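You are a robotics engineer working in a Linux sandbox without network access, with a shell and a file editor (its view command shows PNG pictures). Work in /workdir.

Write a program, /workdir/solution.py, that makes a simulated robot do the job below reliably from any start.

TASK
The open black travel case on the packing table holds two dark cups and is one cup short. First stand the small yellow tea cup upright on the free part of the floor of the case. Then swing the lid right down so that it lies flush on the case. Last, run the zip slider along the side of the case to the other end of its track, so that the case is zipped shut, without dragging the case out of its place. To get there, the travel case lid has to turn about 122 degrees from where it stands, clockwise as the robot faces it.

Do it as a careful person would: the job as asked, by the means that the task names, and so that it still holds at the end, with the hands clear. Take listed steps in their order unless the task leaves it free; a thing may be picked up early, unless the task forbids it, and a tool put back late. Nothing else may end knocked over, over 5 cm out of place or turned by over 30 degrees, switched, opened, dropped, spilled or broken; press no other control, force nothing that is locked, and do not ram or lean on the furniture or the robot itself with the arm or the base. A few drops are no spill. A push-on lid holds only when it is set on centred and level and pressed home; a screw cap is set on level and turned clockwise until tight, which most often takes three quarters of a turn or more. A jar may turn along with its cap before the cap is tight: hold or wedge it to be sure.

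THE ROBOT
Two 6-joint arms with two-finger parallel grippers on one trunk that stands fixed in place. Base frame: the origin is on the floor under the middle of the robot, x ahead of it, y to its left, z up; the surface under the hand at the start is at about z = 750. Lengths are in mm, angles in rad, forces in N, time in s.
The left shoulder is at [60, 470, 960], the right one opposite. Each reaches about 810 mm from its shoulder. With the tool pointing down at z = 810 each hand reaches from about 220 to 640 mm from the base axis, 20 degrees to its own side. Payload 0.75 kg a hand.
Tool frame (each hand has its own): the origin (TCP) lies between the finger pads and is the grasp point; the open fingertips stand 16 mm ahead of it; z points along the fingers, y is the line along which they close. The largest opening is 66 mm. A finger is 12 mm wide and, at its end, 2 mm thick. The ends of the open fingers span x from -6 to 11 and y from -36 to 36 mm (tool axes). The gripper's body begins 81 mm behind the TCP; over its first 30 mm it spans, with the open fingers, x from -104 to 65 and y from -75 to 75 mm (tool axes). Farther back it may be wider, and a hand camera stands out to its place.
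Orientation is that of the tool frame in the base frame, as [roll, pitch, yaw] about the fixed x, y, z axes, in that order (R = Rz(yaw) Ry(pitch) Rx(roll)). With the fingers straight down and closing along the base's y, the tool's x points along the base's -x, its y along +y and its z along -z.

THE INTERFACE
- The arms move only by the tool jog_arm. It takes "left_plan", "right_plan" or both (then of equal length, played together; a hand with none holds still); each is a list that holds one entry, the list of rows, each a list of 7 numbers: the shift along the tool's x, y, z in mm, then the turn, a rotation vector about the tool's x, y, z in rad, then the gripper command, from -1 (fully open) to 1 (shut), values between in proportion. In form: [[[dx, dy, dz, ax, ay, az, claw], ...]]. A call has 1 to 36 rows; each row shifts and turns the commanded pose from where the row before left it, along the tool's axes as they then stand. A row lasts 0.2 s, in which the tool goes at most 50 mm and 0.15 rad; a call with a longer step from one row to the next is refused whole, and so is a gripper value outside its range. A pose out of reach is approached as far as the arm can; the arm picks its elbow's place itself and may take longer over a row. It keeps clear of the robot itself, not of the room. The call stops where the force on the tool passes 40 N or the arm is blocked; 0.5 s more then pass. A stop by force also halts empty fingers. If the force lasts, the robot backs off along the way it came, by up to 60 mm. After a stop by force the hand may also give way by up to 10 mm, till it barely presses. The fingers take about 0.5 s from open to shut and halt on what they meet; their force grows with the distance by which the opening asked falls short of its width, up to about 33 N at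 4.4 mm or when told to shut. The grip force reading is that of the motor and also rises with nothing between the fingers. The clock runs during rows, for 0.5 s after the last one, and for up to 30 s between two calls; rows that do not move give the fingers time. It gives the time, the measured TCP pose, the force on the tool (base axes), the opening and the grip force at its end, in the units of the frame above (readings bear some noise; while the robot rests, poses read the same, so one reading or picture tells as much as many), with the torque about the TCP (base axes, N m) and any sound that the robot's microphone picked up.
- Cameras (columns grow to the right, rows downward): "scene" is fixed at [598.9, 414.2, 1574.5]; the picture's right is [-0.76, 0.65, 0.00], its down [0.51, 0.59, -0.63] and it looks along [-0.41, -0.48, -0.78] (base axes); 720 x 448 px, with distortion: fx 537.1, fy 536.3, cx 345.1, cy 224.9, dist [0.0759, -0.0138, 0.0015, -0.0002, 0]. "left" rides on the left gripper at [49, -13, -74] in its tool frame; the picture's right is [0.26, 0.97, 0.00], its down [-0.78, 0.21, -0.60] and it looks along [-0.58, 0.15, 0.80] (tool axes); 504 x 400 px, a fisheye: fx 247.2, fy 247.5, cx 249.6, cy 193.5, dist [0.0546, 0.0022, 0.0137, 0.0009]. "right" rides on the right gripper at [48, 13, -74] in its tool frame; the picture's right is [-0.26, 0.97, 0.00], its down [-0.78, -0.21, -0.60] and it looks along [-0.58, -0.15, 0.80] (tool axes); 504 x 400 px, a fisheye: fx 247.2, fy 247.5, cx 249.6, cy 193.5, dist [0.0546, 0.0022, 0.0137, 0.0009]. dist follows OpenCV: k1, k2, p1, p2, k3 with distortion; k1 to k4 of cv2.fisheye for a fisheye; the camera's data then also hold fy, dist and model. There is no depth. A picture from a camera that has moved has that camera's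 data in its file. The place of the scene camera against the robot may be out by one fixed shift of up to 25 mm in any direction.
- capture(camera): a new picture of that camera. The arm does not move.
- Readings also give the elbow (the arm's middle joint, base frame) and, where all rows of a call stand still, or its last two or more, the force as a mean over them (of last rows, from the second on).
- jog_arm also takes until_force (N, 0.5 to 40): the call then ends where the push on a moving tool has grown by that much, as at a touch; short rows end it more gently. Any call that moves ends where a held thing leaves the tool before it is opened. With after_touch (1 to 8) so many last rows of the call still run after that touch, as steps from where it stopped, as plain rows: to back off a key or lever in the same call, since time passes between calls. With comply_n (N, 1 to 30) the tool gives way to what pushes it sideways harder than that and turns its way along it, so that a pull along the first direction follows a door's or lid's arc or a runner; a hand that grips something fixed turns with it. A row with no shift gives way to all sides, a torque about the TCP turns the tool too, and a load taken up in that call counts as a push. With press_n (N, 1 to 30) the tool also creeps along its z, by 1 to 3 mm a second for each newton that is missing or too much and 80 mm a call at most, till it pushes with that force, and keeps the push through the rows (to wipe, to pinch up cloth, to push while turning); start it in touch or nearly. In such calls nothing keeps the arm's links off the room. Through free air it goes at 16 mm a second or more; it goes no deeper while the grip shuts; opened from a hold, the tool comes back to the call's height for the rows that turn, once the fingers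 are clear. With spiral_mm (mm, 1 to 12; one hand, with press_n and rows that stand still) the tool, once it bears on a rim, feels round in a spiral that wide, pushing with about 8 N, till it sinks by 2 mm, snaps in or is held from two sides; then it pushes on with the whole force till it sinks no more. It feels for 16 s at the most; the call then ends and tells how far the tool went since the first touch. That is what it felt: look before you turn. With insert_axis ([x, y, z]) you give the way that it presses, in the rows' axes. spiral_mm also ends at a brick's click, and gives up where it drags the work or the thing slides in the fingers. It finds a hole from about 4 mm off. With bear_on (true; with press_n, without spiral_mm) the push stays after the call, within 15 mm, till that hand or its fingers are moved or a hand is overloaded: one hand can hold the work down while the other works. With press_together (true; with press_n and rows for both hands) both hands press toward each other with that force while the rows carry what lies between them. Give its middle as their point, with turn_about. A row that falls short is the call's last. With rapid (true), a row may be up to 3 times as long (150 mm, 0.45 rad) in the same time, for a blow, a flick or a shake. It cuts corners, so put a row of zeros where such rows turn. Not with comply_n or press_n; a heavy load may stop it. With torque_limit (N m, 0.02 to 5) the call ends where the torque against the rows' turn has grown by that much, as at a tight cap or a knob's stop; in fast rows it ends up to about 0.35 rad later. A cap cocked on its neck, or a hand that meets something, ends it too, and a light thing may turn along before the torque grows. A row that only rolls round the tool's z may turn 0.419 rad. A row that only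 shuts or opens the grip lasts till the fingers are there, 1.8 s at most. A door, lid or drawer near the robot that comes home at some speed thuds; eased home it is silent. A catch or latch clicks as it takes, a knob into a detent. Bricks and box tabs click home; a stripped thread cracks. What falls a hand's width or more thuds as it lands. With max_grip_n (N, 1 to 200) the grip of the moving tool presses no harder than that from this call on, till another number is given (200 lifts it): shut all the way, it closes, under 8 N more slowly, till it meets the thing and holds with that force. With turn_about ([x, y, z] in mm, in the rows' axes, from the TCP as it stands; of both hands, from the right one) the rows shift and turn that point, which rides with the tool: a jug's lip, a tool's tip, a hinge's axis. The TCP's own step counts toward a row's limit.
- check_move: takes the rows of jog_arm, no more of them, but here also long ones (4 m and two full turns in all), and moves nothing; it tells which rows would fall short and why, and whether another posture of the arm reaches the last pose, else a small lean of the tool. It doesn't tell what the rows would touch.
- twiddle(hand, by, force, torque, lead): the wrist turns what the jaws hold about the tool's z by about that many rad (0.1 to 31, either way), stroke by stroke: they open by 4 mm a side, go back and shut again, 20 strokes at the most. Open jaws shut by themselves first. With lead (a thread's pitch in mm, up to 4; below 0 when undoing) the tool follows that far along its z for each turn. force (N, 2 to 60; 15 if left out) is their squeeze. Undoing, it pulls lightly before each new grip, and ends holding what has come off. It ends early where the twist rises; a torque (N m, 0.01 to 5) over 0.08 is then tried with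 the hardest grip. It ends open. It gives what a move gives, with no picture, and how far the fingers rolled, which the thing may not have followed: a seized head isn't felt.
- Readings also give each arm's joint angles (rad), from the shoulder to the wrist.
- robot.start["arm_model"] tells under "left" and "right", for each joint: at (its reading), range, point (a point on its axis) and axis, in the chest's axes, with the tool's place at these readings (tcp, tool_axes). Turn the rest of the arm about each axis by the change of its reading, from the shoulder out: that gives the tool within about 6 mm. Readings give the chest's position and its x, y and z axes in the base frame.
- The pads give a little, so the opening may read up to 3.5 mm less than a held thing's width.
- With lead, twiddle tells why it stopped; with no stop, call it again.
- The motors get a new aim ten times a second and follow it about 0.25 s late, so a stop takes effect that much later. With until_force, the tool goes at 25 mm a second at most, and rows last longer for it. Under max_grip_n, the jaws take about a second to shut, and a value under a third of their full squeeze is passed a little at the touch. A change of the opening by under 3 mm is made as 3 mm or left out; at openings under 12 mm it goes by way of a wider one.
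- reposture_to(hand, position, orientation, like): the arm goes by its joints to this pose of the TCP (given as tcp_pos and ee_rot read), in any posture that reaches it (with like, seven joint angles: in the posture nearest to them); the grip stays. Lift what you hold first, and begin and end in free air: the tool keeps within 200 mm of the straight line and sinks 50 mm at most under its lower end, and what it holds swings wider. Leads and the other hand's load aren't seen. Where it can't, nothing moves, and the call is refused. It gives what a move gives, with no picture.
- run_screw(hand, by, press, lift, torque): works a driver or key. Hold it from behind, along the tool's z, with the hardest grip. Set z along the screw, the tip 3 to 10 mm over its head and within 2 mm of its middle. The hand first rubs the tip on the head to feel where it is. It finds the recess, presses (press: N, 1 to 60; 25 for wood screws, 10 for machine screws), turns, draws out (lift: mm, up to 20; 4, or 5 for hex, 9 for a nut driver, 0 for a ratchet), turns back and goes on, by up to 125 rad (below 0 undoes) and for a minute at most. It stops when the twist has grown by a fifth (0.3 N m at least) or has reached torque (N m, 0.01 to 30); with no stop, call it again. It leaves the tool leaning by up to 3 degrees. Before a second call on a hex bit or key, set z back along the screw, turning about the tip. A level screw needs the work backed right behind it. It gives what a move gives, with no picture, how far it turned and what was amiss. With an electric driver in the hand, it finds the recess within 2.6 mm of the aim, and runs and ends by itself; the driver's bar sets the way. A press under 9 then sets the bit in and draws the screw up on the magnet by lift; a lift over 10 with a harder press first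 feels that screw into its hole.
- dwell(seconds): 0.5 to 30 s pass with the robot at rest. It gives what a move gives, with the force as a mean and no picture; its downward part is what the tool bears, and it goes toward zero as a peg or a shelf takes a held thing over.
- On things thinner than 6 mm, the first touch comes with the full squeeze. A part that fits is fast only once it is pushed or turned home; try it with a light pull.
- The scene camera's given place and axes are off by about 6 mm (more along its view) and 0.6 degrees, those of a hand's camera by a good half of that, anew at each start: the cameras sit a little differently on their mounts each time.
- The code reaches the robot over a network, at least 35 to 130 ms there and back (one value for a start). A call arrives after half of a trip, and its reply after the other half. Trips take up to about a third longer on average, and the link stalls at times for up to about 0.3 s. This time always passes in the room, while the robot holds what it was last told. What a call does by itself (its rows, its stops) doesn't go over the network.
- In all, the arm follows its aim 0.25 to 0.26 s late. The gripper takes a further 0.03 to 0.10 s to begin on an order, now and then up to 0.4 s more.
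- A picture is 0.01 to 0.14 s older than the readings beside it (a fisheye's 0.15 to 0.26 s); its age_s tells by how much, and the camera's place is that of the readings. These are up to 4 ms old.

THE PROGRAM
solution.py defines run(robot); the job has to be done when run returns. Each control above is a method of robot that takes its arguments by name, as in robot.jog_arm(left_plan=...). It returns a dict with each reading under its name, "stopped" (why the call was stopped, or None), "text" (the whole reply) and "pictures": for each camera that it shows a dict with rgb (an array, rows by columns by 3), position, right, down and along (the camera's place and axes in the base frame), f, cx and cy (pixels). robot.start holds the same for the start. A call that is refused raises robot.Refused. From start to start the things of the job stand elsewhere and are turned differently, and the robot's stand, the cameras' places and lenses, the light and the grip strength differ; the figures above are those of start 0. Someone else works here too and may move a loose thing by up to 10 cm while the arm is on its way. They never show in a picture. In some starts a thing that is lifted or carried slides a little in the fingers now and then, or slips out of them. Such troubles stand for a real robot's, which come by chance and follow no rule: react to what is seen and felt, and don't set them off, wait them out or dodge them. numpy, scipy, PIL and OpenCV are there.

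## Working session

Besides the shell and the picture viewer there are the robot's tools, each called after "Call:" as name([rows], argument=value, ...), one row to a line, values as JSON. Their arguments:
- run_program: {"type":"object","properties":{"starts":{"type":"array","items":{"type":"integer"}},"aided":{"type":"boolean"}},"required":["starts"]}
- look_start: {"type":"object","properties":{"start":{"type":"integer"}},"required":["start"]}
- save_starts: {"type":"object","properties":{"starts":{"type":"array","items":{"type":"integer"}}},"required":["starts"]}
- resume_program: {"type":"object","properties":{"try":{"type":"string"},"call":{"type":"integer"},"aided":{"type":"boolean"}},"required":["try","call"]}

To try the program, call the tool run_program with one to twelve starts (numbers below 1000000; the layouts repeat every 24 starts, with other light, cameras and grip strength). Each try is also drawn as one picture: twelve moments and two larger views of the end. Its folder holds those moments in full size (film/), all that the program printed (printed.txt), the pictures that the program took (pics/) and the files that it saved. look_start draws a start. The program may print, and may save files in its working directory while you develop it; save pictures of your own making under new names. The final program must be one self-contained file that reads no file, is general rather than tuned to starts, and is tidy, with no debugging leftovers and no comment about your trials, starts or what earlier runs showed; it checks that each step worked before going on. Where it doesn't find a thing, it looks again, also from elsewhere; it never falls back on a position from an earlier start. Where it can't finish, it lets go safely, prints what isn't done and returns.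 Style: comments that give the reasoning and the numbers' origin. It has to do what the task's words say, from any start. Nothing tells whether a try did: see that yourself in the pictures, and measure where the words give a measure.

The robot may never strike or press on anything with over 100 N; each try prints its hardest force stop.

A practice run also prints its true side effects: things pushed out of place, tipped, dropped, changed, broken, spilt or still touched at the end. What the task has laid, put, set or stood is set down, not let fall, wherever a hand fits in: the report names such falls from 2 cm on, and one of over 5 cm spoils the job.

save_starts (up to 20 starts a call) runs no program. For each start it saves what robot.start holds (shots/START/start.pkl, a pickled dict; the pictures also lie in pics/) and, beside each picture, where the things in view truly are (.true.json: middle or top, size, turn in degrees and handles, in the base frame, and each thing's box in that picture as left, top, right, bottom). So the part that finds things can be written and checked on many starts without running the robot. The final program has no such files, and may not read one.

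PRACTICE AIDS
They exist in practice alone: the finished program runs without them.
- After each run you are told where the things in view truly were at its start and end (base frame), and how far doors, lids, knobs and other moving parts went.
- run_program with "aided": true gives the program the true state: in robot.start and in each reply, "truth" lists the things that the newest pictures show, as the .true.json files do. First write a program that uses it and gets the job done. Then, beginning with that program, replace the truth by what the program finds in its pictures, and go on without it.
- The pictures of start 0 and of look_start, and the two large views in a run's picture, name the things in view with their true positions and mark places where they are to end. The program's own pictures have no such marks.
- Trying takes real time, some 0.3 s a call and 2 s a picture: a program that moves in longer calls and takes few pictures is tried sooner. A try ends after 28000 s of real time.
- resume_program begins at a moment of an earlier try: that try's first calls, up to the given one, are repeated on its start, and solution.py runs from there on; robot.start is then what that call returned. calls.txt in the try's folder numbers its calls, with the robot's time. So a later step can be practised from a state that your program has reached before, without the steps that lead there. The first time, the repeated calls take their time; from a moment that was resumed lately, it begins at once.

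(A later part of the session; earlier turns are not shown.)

View /workdir/pics/m1.png

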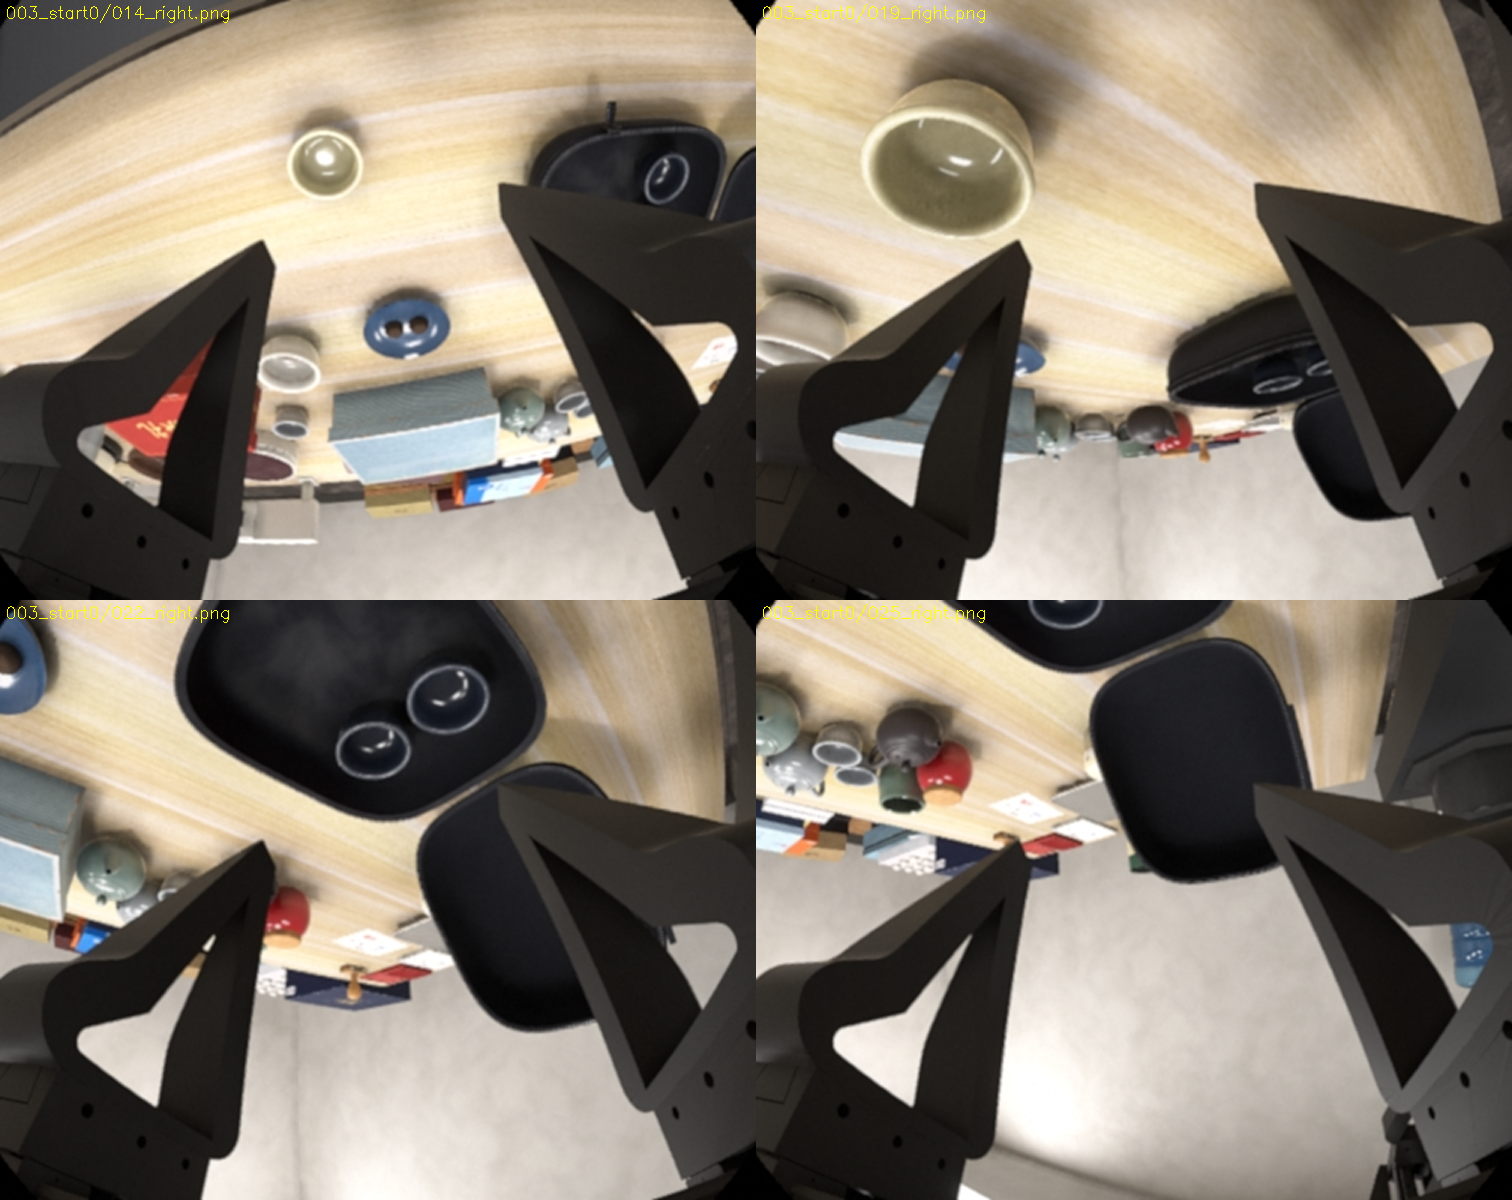

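View /workdir/pics/m2.png

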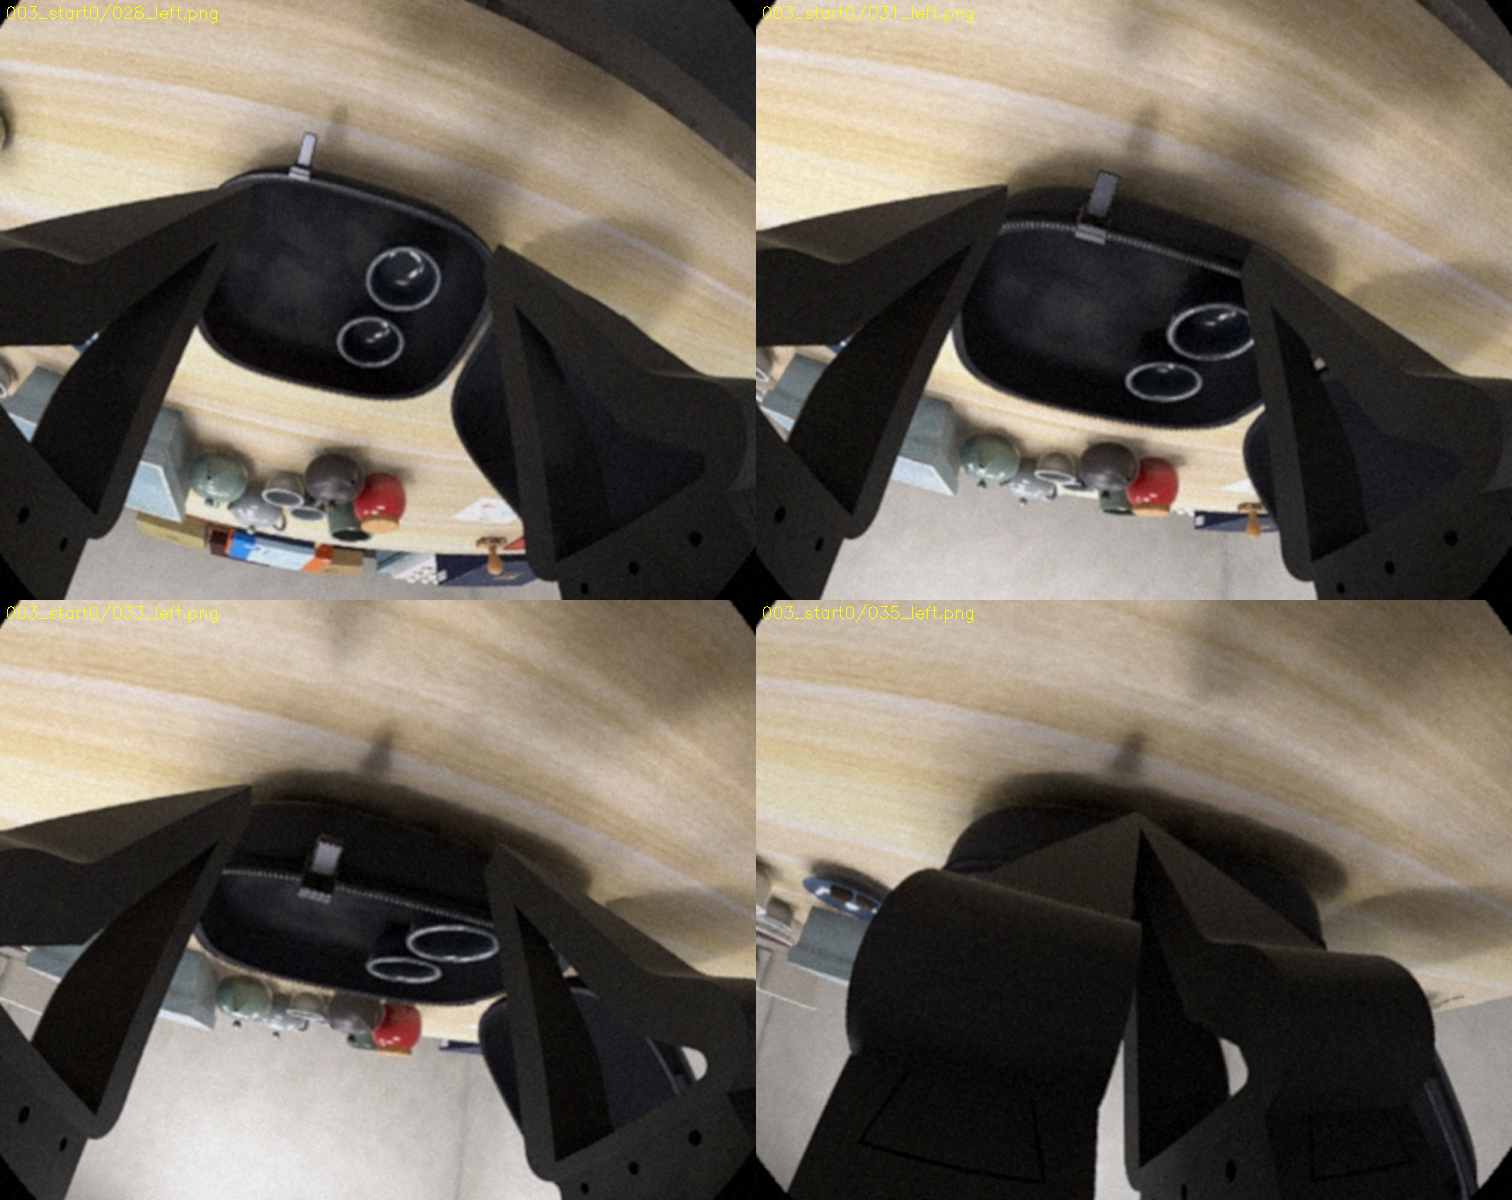

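View /workdir/pics/m3.png

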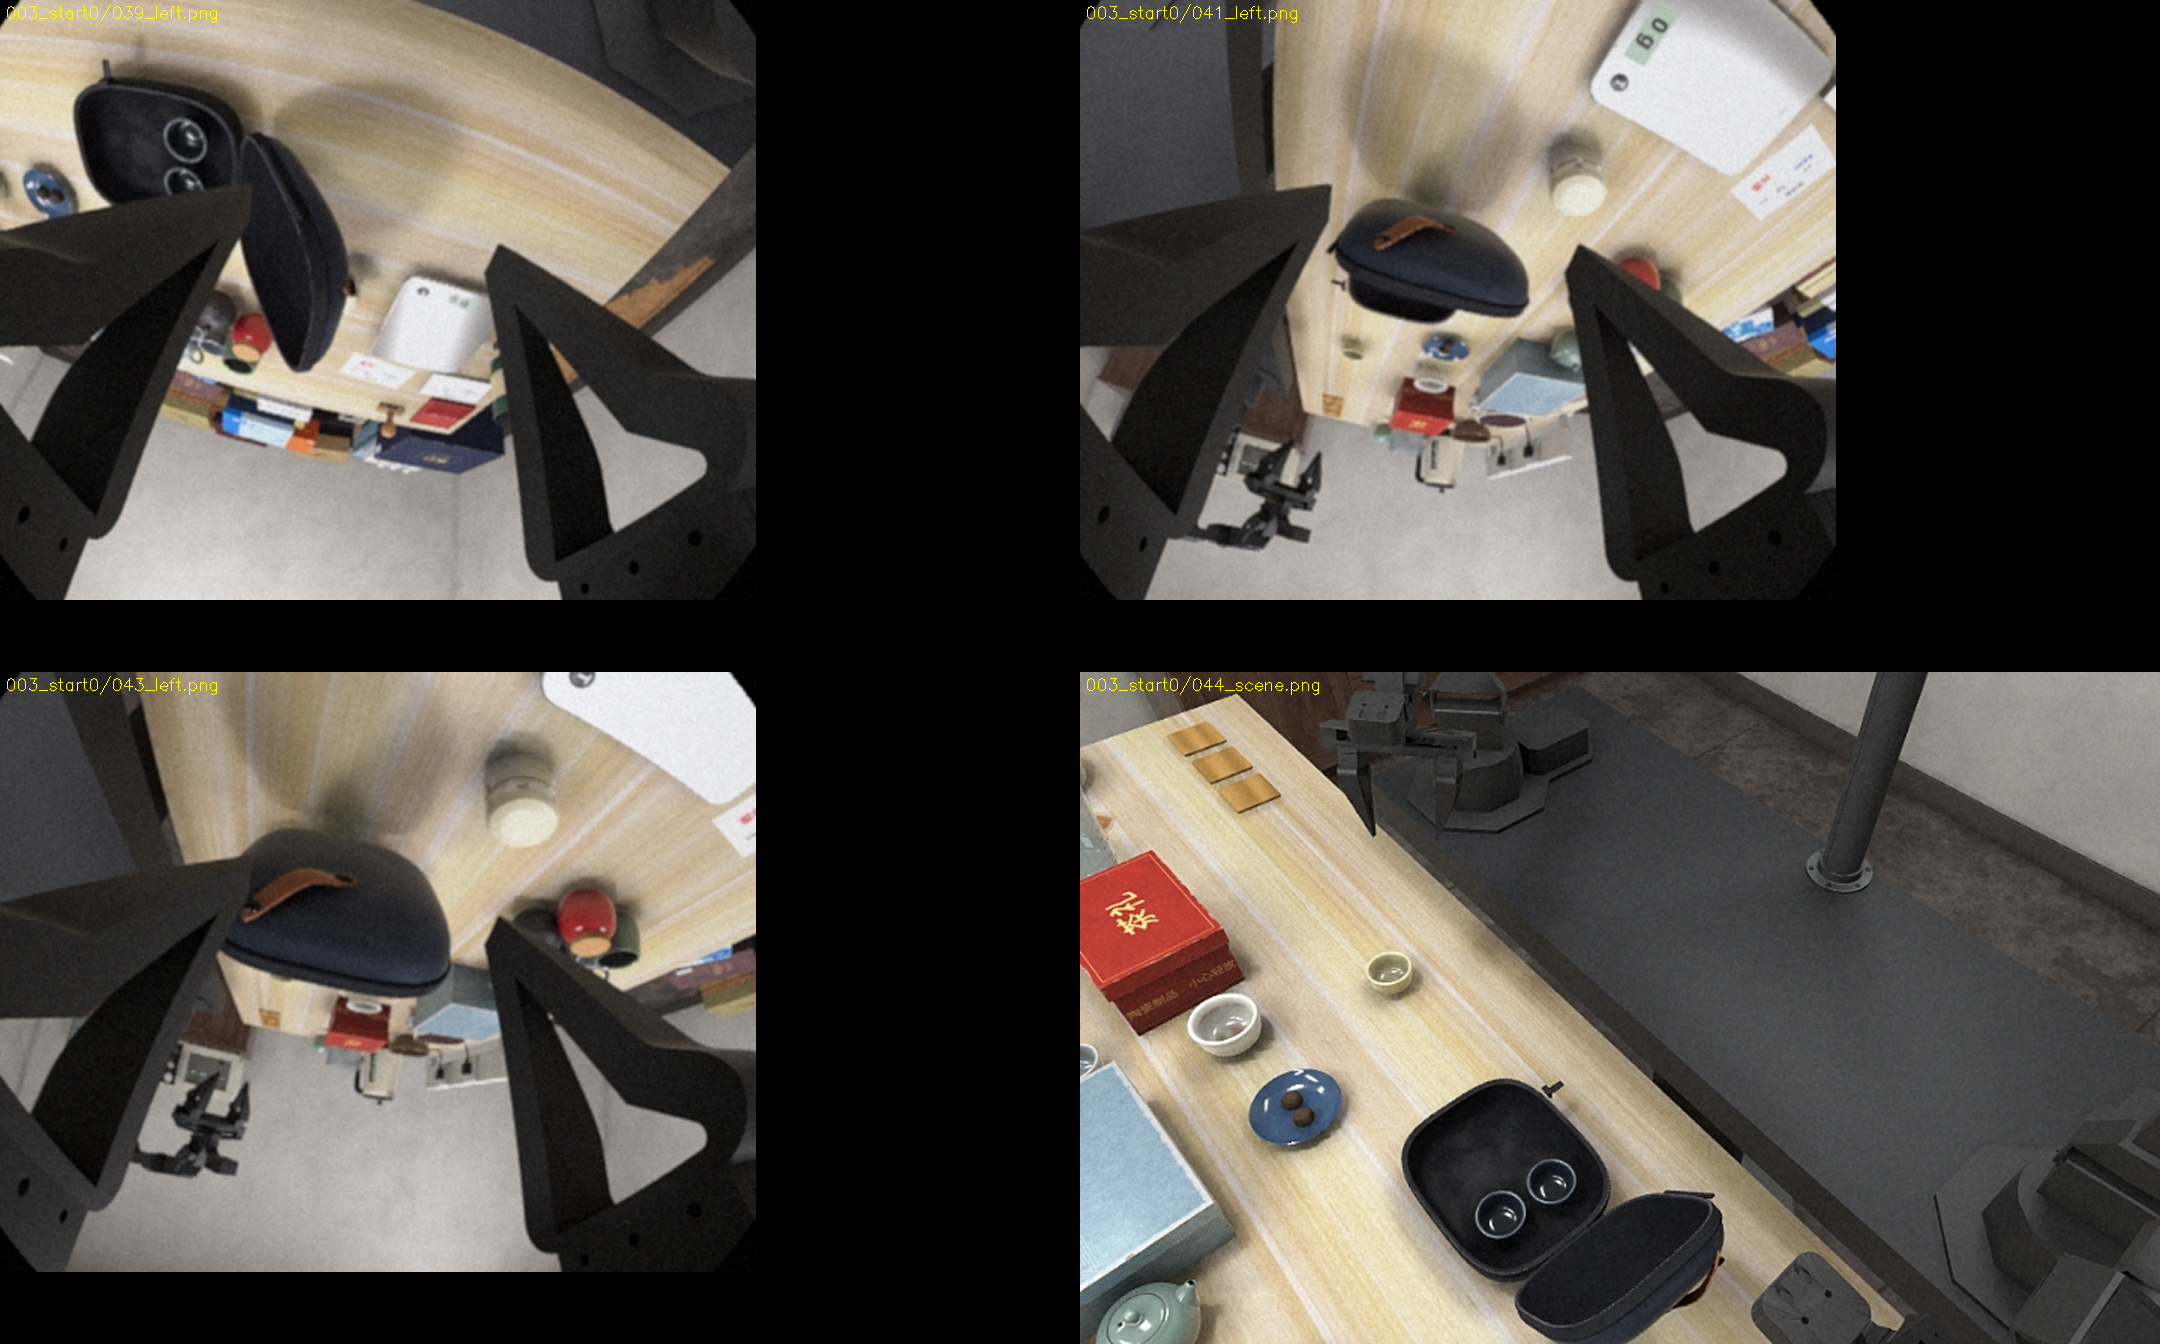

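```bash
cd /workdir; cat > dev/vis.py <<'E'
import numpy as np, cv2, pickle, glob, json
from scipy.spatial.transform import Rotation as Rot
from scipy.optimize import least_squares
from scipy.ndimage import map_coordinates
def unit(v):
    v=np.asarray(v,float); return v/np.linalg.norm(v,axis=-1,keepdims=True)
class Cam:
    def __init__(s,pic):
        s.pic=pic; s.rgb=pic['rgb']; s.p=np.array(pic['position'],float)
        u,_,vt=np.linalg.svd(np.array([pic['right'],pic['down'],pic['along']],float).T); s.R=u@vt
        s.f=np.array([pic['f'],pic['fy']]); s.c=np.array([pic['cx'],pic['cy']]); s.k=np.array(pic['dist']); s.fish=pic['model']=='fisheye'
        s.gray=cv2.GaussianBlur(s.rgb.astype(np.float32).mean(2),(0,0),.7)
    def pix(s,X):
        x,y,z=X[...,0],X[...,1],X[...,2]; k=s.k
        if s.fish:
            r=np.hypot(x,y)+1e-9; t=np.arctan2(r,z); t2=np.minimum(t*t,2.5)
            g=t*(1+t2*(k[0]+t2*(k[1]+t2*(k[2]+t2*k[3]))))/r
            return np.stack([x*g,y*g],-1)*s.f+s.c
        z=np.maximum(z,1); x=x/z;y=y/z; r2=np.minimum(x*x+y*y,1.5); g=1+r2*(k[0]+r2*(k[1]+r2*k[4]))
        return np.stack([x*g+2*k[2]*x*y+k[3]*(r2+2*x*x),y*g+k[2]*(r2+2*y*y)+2*k[3]*x*y],-1)*s.f+s.c
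    def proj(s,X,p=None,R=None):
        return s.pix((np.asarray(X,float)-(s.p if p is None else p))@(s.R if R is None else R))
    def ray(s,uv):
        uv=np.asarray(uv,float).reshape(-1,1,2); K=np.array([[s.f[0],0,s.c[0]],[0,s.f[1],s.c[1]],[0,0,1]])
        n=(cv2.fisheye.undistortPoints(uv,K,s.k) if s.fish else cv2.undistortPoints(uv,K,s.k)).reshape(-1,2)
        return unit(np.c_[n,np.ones(len(n))])
def ring(a,b,n,z,N=240):
    t=np.linspace(0,2*np.pi,N,endpoint=False); c,s=np.cos(t),np.sin(t)
    r=(np.abs(c)**n+np.abs(s)**n)**(-1/n)
    return np.c_[a*r*c,b*r*s,np.full(N,z)]
E
cat > dev/ortho.py <<'E'
import sys; sys.path.insert(0,'dev')
from vis import *
ims=[]
for s in [1,19,7,22]:
    d=pickle.load(open(f'shots/{s}/start.pkl','rb')); T=json.load(open(f'shots/{s}/pics/000_scene.true.json'))['things']
    c=[t for t in T if t['name']=='travel case' and 'centre' in t][0]['centre']
    cam=Cam(d['pictures']['scene']); sc=2.5
    X,Y=np.meshgrid(np.arange(-140,140,1/sc),np.arange(-140,140,1/sc),indexing='ij')
    uv=cam.proj(np.stack([X+c[0],Y+c[1],np.full_like(X,796)],-1)).astype(np.float32)
    im=cv2.remap(cam.rgb,uv[...,0],uv[...,1],cv2.INTER_CUBIC)[:,:,::-1]
    im=(255*(im/255)**.6).astype(np.uint8).copy()
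    for p in ring(89.5,107.5,4,0,120): cv2.circle(im,(int((p[1]+140)*sc),int((p[0]+140)*sc)),1,(0,0,255),-1)
    ims.append(im)
cv2.imwrite('pics/o.png',np.vstack([np.hstack(ims[:2]),np.hstack(ims[2:])]))
E
python3 dev/ortho.py
```

```text
(no output)
```

View /workdir/pics/o.png

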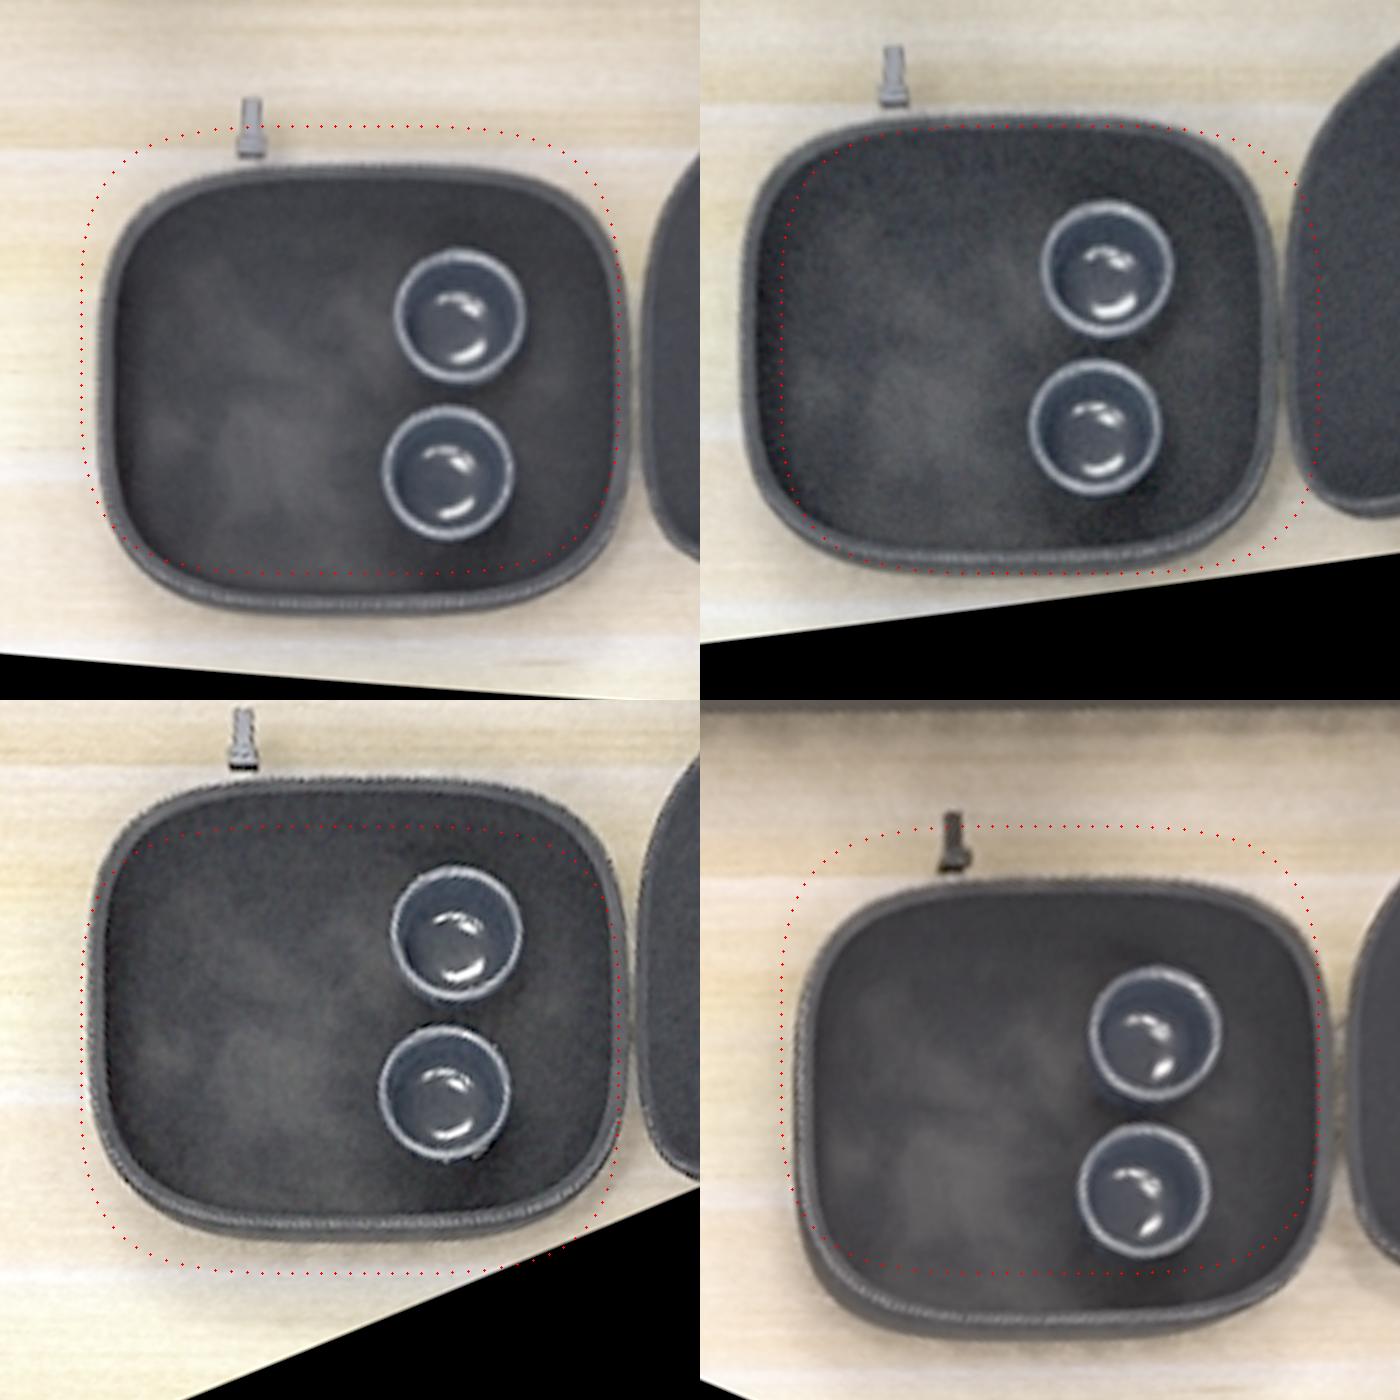

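```bash
cd /workdir; cat > dev/base.py <<'E'
import numpy as np, pickle, time
from scipy.spatial.transform import Rotation as Rot
def unit(v):
    v=np.asarray(v,float); return v/np.linalg.norm(v)
def aim(az,lean,roll=0):
    """fingers lean from straight down by lean (deg) toward azimuth az; camera looks toward az"""
    R0=np.diag([-1.,1,-1])
    return Rot.from_euler('z',az,degrees=True).as_matrix()@Rot.from_euler('y',-lean,degrees=True).as_matrix()@R0@Rot.from_euler('z',roll,degrees=True).as_matrix()
class B:
    def __init__(s,robot):
        s.r=robot; s.last=robot.start; s.claw={'left':-1,'right':-1}; s.log=[]; s.n=0
        s.cmd={h:s.pose(h) for h in s.claw}
    def pose(s,h):
        return np.array(s.last[h+'_tcp_pos'],float), Rot.from_euler('xyz',s.last[h+'_ee_rot']).as_matrix()
    def show(s,h,tag=''):
        L=s.last
        print(tag,h,'t',L['clock'],L[h+'_tcp_pos'],'cmd-meas',np.round(s.cmd[h][0]-s.pose(h)[0],1),'F',L[h+'_force'],'T',L[h+'_wrist_torque'],'open',L[h+'_opening'],L[h+'_finger_force'],'stopped',L['stopped'],[l for l in L['text'].split('\n') if 'sound' in l or 'heard' in l])
    def rows(s,h,p,R,step=40,turn=.12,claw=None):
        p0,R0=s.cmd[h]; rv=Rot.from_matrix(R0.T@R).as_rotvec()
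        n=int(max(1,np.ceil(np.linalg.norm(p-p0)/step),np.ceil(np.linalg.norm(rv)/turn)))
        if claw is not None: s.claw[h]=claw
        out=[]
        for i in range(n):
            Ri=R0@Rot.from_rotvec(rv*i/n).as_matrix()
            out.append([*map(float,Ri.T@(p-p0)/n),*map(float,rv/n),float(s.claw[h])])
        s.cmd[h]=(p,R)
        return out
    def go(s,h,p,R=None,step=40,turn=.12,claw=None,tag='',**kw):
        p=np.array(p,float)
        if R is None: R=s.cmd[h][1]
        rows=s.rows(h,p,R,step,turn,claw)
        for i in range(0,len(rows),36):
            s.last=s.r.jog_arm(**{h+'_plan':[rows[i:i+36]]},**kw)
            if s.last['stopped']: 
                s.show(h,'STOP'); print(s.last['text']); s.cmd[h]=s.pose(h); break
        s.show(h,tag)
        return s.last
    def snap(s,cam,name=None,wait=True):
        if wait and cam!='scene': s.last=s.r.dwell(seconds=.5)
        r=s.r.capture(camera=cam)
        d={k:v for k,v in r.items()}
        for k,v in s.last.items():
            if k not in d: d[k]=v
        s.n+=1
        pickle.dump(d,open(f'snap_{s.n:02d}_{name or cam}.pkl','wb'))
        return r
def things(r):
    t=r['truth']
    if isinstance(t,dict): t=t.get('things',t)
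    return t
def get(r,name,f=lambda t:True):
    for t in things(r):
        if t['name']==name and f(t): return t
E
cat dev/base.py > solution.py; cat >> solution.py <<'E'
def run(robot):
    b=B(robot)
    print(str(robot.start['truth'])[:300])
    c=np.array(get(robot.start,'travel case',lambda t:'centre' in t)['centre']); c[2]=750
    b.go('left',[250,400,1100],aim(0,0))
    for d,az,l in [([-20,-60,300],45,0),([-60,-80,200],45,10),([-60,-100,150],55,20),([-60,-160,150],90,10),([-120,-40,200],0,0),([-130,-150,120],55,20)]:
        b.go('right',c+d,aim(az,l)); b.snap('right')
    b.go('right',[260,-300,1000],aim(45,10))
    for d,az,l in [([-80,0,330],0,0),([-140,0,250],0,0),([-140,-45,170],0,15),([-130,-45,100],0,20),([-120,-45,120],-30,20),([-140,-45,250],-30,0),([-140,100,330],-30,0),([-40,250,330],-90,0)]:
        b.go('left',c+d,aim(az,l)); b.snap('left')
    H=c+[0,107.5,47]
    def at(th,u,n):
        th=np.radians(th); return H+u*np.array([0,-np.cos(th),np.sin(th)])+n*np.array([0,np.sin(th),np.cos(th)])+[0,0,16]
    b.go('left',at(125,195,75)+[0,0,100],aim(-90,0),claw=1)
    b.go('left',at(125,195,75))
    for th in [115,105,95,88,80,70,60,50]:
        b.go('left',at(th,190,45),step=8)
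        r=b.snap('scene'); print(th,get(r,'travel case lid'),get(r,'travel case',lambda t:'centre' in t))
    b.go('left',b.cmd['left'][0]+[0,60,80])
    r=b.snap('scene'); print(th,get(r,'travel case lid'))
    b.go('left',c+[-80,0,330],aim(0,0),claw=-1); b.snap('left')
    b.go('left',c+[-140,0,250],aim(0,0),claw=-1); b.snap('left')
    b.go('left',c+[-140,-45,170],aim(0,15),claw=-1); b.snap('left')
    b.go('left',c+[-140,-45,100],aim(0,20),claw=-1); b.snap('left')
E
```

```text
(no output)
```

Call:
run_program(starts=[3], aided=true)

```text
start 3: the program ran to its end; ended at 72 s after 76 calls; force stops 0; side effects: none; picture: runs/004_start3/film.png
truly, at the start (base frame, mm): tea cup middle [376.0, -205.0, 767.0], turned 83.0 degrees; travel case top [400.0, 50.0, 755.0], turned 1.0 degrees; travel case lid middle [399.0, 245.0, 868.0], turned to 125.0 degrees (shut 0.0, open 125.0); zip slider middle [301.0, 5.0, 798.0], slid to 95.0 (shut 0.0, open 95.0); tea cup middle [368.0, 90.0, 771.0], turned 1.0 degrees; travel case middle [400.0, 50.0, 773.0], turned 0.0 degrees; tea cup middle [432.0, 85.0, 771.0], turned 1.0 degrees; dial middle [530.0, 300.0, 798.0], turned to 0.0 degrees (shut 0.0, open 355.0); pressed tea button middle [530.0, -175.0, 761.0], turned -90.0 degrees; tea dish middle [530.0, -190.0, 759.0], turned -90.0 degrees; pressed tea button middle [530.0, -205.0, 761.0], turned -90.0 degrees
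truly, at the end (base frame, mm): tea cup middle [376.0, -205.0, 767.0], turned 83.0 degrees; travel case lid middle [399.0, 50.0, 836.0], turned to 3.8 degrees (shut 0.0, open 125.0); zip slider middle [301.0, 3.0, 798.0], slid to 95.0 (shut 0.0, open 95.0); tea cup middle [368.0, 89.0, 771.0], turned 1.0 degrees; travel case middle [400.0, 49.0, 773.0], turned 0.0 degrees; pressed tea button middle [530.0, -175.0, 761.0], turned -90.0 degrees; tea dish middle [530.0, -190.0, 759.0], turned -90.0 degrees; pressed tea button middle [530.0, -205.0, 761.0], turned -90.0 degrees; dial middle [530.0, 300.0, 798.0], turned to 0.0 degrees (shut 0.0, open 355.0); clay teapot lid middle [682.0, 112.0, 807.0], turned -90.0 degrees; clay teapot middle [691.0, 110.0, 777.0], turned 164.0 degrees
truly, parts that move: travel case lid turns from 0 (shut) to 125 (open) degrees: 125 at the start, 3.8 to 125 on the way, 3.8 at the end; zip slider slides from 0 (shut) to 95 (open) mm: 95 at the start, 95 to 95 on the way, 95 at the end; dial turns from 0 (shut) to 355 (open) degrees: 0 at the start, 0 to 0 on the way, 0 at the end; tea scale tare button slides from 0 (shut) to 2 (open) mm: -0 at the start, -0 to -0 on the way, -0 at the end
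, 125.0]} {'name': 'travel case', 'centre': [400.0, 49.0, 773.0], 'size': [179.0, 215.0, 46.0], 'yaw': 0.0, 'tilt': 0, 'foot_top_z': [750.0, 796.0]}
 left t 56.1 [399.8, 136.2, 1009.0] cmd-meas [ 0.2 -1.4 -2.1] F [-12.8, 13.2, -5.7] T [-0.29, -0.2, -0.01] open 0.0 25.9 stopped None []
70 {'name': 'travel case lid', 'centre': [399.0, 156.0, 910.0], 'handles': [[400.0, 106.0, 1005.0]], 'moves': 'turns', 'axis': [-1.0, 0.0, 0.0], 'pivot': [400.0, 156.0, 797.0], 'now': 73.9, 'shut_open': [0.0, 125.0]} {'name': 'travel case', 'centre': [400.0, 49.0, 773.0], 'size': [179.0, 215.0, 46.0], 'yaw': 0.0, 'tilt': 0, 'foot_top_z': [750.0, 796.0]}
 left t 57.8 [399.3, 102.3, 1002.1] cmd-meas [ 0.7 -0.8 -2.1] F [-13.9, 15.7, -6.3] T [-0.35, -0.21, -0.05] open 0.0 25.8 stopped None []
60 {'name': 'travel case lid', 'centre': [399.0, 57.0, 851.0], 'handles': [[400.0, -51.0, 853.0]], 'moves': 'turns', 'axis': [-1.0, 0.0, 0.0], 'pivot': [400.0, 156.0, 797.0], 'now': 12.5, 'shut_open': [0.0, 125.0]} {'name': 'travel case', 'centre': [400.0, 49.0, 773.0], 'size': [179.0, 215.0, 46.0], 'yaw': 0.0, 'tilt': 0, 'foot_top_z': [750.0, 796.0]}
 left t 59.4 [400.4, 69.1, 989.9] cmd-meas [-0.4  0.7 -2.4] F [-14.6, 19.0, -7.6] T [-0.35, -0.17, -0.05] open 0.0 25.6 stopped None []
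50 {'name': 'travel case lid', 'centre': [399.0, 50.0, 836.0], 'handles': [[400.0, -57.0, 821.0]], 'moves': 'turns', 'axis': [-1.0, 0.0, 0.0], 'pivot': [400.0, 156.0, 797.0], 'now': 3.8, 'shut_open': [0.0, 125.0]} {'name': 'travel case', 'centre': [400.0, 49.0, 773.0], 'size': [179.0, 215.0, 46.0], 'yaw': 0.0, 'tilt': 0, 'foot_top_z': [750.0, 796.0]}
 left t 60.8 [402.3, 126.6, 1052.5] cmd-meas [-2.3  3.2 15. ] F [8.5, -8.4, -1.1] T [-0.26, -0.22, 0.01] open 0.0 25.3 stopped None []
50 {'name': 'travel case lid', 'centre': [399.0, 50.0, 836.0], 'handles': [[400.0, -57.0, 821.0]], 'moves': 'turns', 'axis': [-1.0, 0.0, 0.0], 'pivot': [400.0, 156.0, 797.0], 'now': 3.8, 'shut_open': [0.0, 125.0]}
 left t 64.2 [320.6, 49.8, 1081.6] cmd-meas [-0.6  0.2 -1.6] F [-12.0, 21.2, -12.9] T [-0.32, -0.11, -0.05] open 65.8 0.1 stopped None []
 left t 66.5 [262.3, 49.4, 990.0] cmd-meas [-2.3  0.6 10. ] F [7.6, -18.8, 2.4] T [0.19, 0.18, -0.01] open 65.8 0.0 stopped None []
 left t 68.9 [261.4, 5.9, 927.6] cmd-meas [-1.4 -0.9 -7.6] F [1.5, -2.6, 5.3] T [0.28, 0.16, 0.09] open 65.8 0.1 stopped None []
 left t 71.0 [261.6, 4.5, 858.3] cmd-meas [-1.6  0.5 -8.3] F [0.5, -1.9, 4.3] T [0.24, 0.13, 0.13] open 65.8 0.0 stopped None []
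```

```bash
cd /workdir/runs/004_start3; cut -c1-250 printed.txt | sed -e "s/'handles.*'now'/now/" | head -48; ls pics/*.png | tr '\n' ' '
```

```text
[{'name': 'tea cup', 'centre': [376.0, -205.0, 767.0], 'size': [60.0, 60.0, 34.0], 'yaw': 83.0, 'tilt': 0, 'foot_top_z': [750.0, 784.0]}, {'name': 'travel case', 'top': [400.0, 50.0, 755.0], 'size': [120.0, 150.0], 'yaw': 1.0}, {'name': 'travel case 
 left t 1.8 [253.2, 399.9, 1099.3] cmd-meas [-3.2  0.1  0.7] F [8.8, -2.8, 5.6] T [0.01, -0.35, 0.02] open 66.1 0.1 stopped None []
 right t 3.3 [337.5, -32.3, 1073.5] cmd-meas [ 42.5  22.3 -23.5] F [-5.3, -6.9, -1.5] T [0.3, -0.09, 0.03] open 66.1 0.0 stopped None []
 right t 5.9 [297.1, -38.0, 962.0] cmd-meas [ 42.9   8.  -12. ] F [9.8, 19.5, 2.1] T [-0.1, 0.12, 0.02] open 66.1 0.1 stopped None []
 right t 8.2 [290.2, -58.2, 914.2] cmd-meas [ 49.8   8.2 -14.2] F [7.5, 16.2, -1.7] T [-0.1, 0.17, -0.13] open 66.1 0.1 stopped None []
 right t 11.1 [268.8, -112.3, 914.3] cmd-meas [ 71.2   2.3 -14.3] F [7.4, 14.4, -3.3] T [0.19, -0.22, 0.03] open 66.1 0.1 stopped None []
 right t 15.6 [252.7, 14.1, 972.7] cmd-meas [ 27.3  -4.1 -22.7] F [-8.0, -23.1, -7.0] T [0.21, -0.17, 0.04] open 66.1 0.1 stopped None []
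 right t 19.3 [207.2, -82.5, 884.7] cmd-meas [ 62.8 -17.5 -14.7] F [4.7, 14.7, -2.4] T [-0.2, 0.11, -0.17] open 66.1 0.0 stopped None []
 right t 22.2 [135.3, -267.3, 1020.8] cmd-meas [124.7 -32.7 -20.8] F [2.9, 10.4, 5.3] T [0.18, -0.17, 0.06] open 66.1 0.1 stopped None []
 left t 24.6 [317.8, 52.1, 1081.9] cmd-meas [ 2.2 -2.1 -1.9] F [-11.3, 18.5, -12.0] T [-0.2, -0.05, -0.07] open 66.1 0.1 stopped None []
 left t 26.9 [261.5, 48.7, 988.7] cmd-meas [-1.5  1.3 11.3] F [8.7, -17.5, 2.7] T [0.18, 0.16, -0.03] open 66.1 0.0 stopped None []
 left t 29.2 [261.0, 4.7, 927.1] cmd-meas [-1.   0.3 -7.1] F [0.9, -2.1, 5.8] T [0.28, 0.16, 0.08] open 66.1 0.1 stopped None []
 left t 31.3 [270.5, 3.5, 857.9] cmd-meas [-0.5  1.5 -7.9] F [1.7, -2.5, 4.7] T [0.27, 0.12, 0.09] open 66.1 0.0 stopped None []
 left t 34.0 [280.3, 6.7, 855.8] cmd-meas [-0.3 -1.7 14.2] F [6.0, -16.6, -4.4] T [0.31, -0.01, 0.06] open 66.1 0.0 stopped None []
 left t 36.6 [258.3, 4.1, 1000.2] cmd-meas [ 1.7  0.9 -0.2] F [-8.5, 17.7, -6.0] T [-0.1, -0.16, 0.03] open 66.1 0.0 stopped None []
 left t 39.3 [260.4, 143.7, 1074.1] cmd-meas [-0.4  6.3  5.9] F [7.1, -13.4, 5.3] T [-0.27, -0.28, 0.02] open 66.1 0.2 stopped None []
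 left t 42.8 [360.1, 298.6, 1075.7] cmd-meas [-0.1  1.4  4.3] F [1.9, -1.4, -1.7] T [-0.03, 0.18, 0.01] open 66.1 0.1 stopped None []
 left t 45.1 [398.8, 330.9, 1035.5] cmd-meas [ 1.2 -0.1 -5.8] F [1.0, -1.1, 6.3] T [0.18, 0.25, 0.01] open 0.0 26.0 stopped None []
 left t 46.2 [401.0, 330.7, 935.6] cmd-meas [-1.   0.1 -5.9] F [2.4, 0.2, 4.4] T [0.25, 0.21, -0.01] open 0.0 26.4 stopped None []
 left t 48.4 [398.3, 280.3, 968.3] cmd-meas [ 1.7 -1.7 -2.1] F [-11.7, 7.9, -4.5] T [-0.24, -0.24, -0.01] open 0.0 25.5 stopped None []
115 {'name': 'travel case lid', 'centre': [399.0, 231.0, 881.0], now: 115.7, 'shut_open': [0.0, 125.0]} {'name': 'travel case', 'centre'
 left t 50.1 [398.3, 252.9, 986.0] cmd-meas [ 1.7 -2.8 -1.1] F [-11.2, 8.1, -4.9] T [-0.29, -0.27, 0.0] open 0.0 25.8 stopped None []
105 {'name': 'travel case lid', 'centre': [399.0, 217.0, 892.0], now: 106.6, 'shut_open': [0.0, 125.0]} {'name': 'travel case', 'centre'
 left t 51.7 [399.6, 220.8, 1000.2] cmd-meas [ 0.4 -1.9 -1.8] F [-12.1, 9.5, -4.4] T [-0.25, -0.21, 0.0] open 0.0 26.3 stopped None []
95 {'name': 'travel case lid', 'centre': [399.0, 201.0, 901.0], now: 97.3, 'shut_open': [0.0, 125.0]} {'name': 'travel case', 'centre':
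 left t 53.0 [399.4, 196.8, 1006.0] cmd-meas [ 0.6 -1.  -1.5] F [-10.4, 10.0, -5.3] T [-0.28, -0.22, -0.02] open 0.0 25.3 stopped None []
88 {'name': 'travel case lid', 'centre': [399.0, 188.0, 905.0], now: 90.3, 'shut_open': [0.0, 125.0]} {'name': 'travel case', 'centre':
 left t 54.5 [399.2, 169.9, 1010.2] cmd-meas [ 0.8 -1.1 -2.3] F [-13.0, 11.9, -6.3] T [-0.3, -0.23, -0.03] open 0.0 25.9 stopped None []
80 {'name': 'travel case lid', 'centre': [399.0, 174.0, 908.0], now: 83.2, 'shut_open': [0.0, 125.0]} {'name': 'travel case', 'centre':
 left t 56.1 [399.8, 136.2, 1009.0] cmd-meas [ 0.2 -1.4 -2.1] F [-12.8, 13.2, -5.7] T [-0.29, -0.2, -0.01] open 0.0 25.9 stopped None []
70 {'name': 'travel case lid', 'centre': [399.0, 156.0, 910.0], now: 73.9, 'shut_open': [0.0, 125.0]} {'name': 'travel case', 'centre':
 left t 57.8 [399.3, 102.3, 1002.1] cmd-meas [ 0.7 -0.8 -2.1] F [-13.9, 15.7, -6.3] T [-0.35, -0.21, -0.05] open 0.0 25.8 stopped None []
60 {'name': 'travel case lid', 'centre': [399.0, 57.0, 851.0], now: 12.5, 'shut_open': [0.0, 125.0]} {'name': 'travel case', 'centre': [
 left t 59.4 [400.4, 69.1, 989.9] cmd-meas [-0.4  0.7 -2.4] F [-14.6, 19.0, -7.6] T [-0.35, -0.17, -0.05] open 0.0 25.6 stopped None []
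50 {'name': 'travel case lid', 'centre': [399.0, 50.0, 836.0], now: 3.8, 'shut_open': [0.0, 125.0]} {'name': 'travel case', 'centre': [4
 left t 60.8 [402.3, 126.6, 1052.5] cmd-meas [-2.3  3.2 15. ] F [8.5, -8.4, -1.1] T [-0.26, -0.22, 0.01] open 0.0 25.3 stopped None []
50 {'name': 'travel case lid', 'centre': [399.0, 50.0, 836.0], now: 3.8, 'shut_open': [0.0, 125.0]}
 left t 64.2 [320.6, 49.8, 1081.6] cmd-meas [-0.6  0.2 -1.6] F [-12.0, 21.2, -12.9] T [-0.32, -0.11, -0.05] open 65.8 0.1 stopped None []
 left t 66.5 [262.3, 49.4, 990.0] cmd-meas [-2.3  0.6 10. ] F [7.6, -18.8, 2.4] T [0.19, 0.18, -0.01] open 65.8 0.0 stopped None []
 left t 68.9 [261.4, 5.9, 927.6] cmd-meas [-1.4 -0.9 -7.6] F [1.5, -2.6, 5.3] T [0.28, 0.16, 0.09] open 65.8 0.1 stopped None []
 left t 71.0 [261.6, 4.5, 858.3] cmd-meas [-1.6  0.5 -8.3] F [0.5, -1.9, 4.3] T [0.24, 0.13, 0.13] open 65.8 0.0 stopped None []
pics/000_left.png pics/000_right.png pics/000_scene.png pics/004_right.png pics/008_right.png pics/011_right.png pics/015_right.png pics/019_right.png pics/022_right.png pics/027_left.png pics/031_left.png pics/034_left.png pics/037_left.png pics/041_left.png pics/044_left.png pics/048_left.png pics/051_left.png pics/056_scene.png pics/058_scene.png pics/060_scene.png pics/062_scene.png pics/064_scene.png pics/066_scene.png pics/068_scene.png pics/070_scene.png pics/072_scene.png pics/075_left.png pics/079_left.png pics/082_left.png pics/086_left.png 
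```

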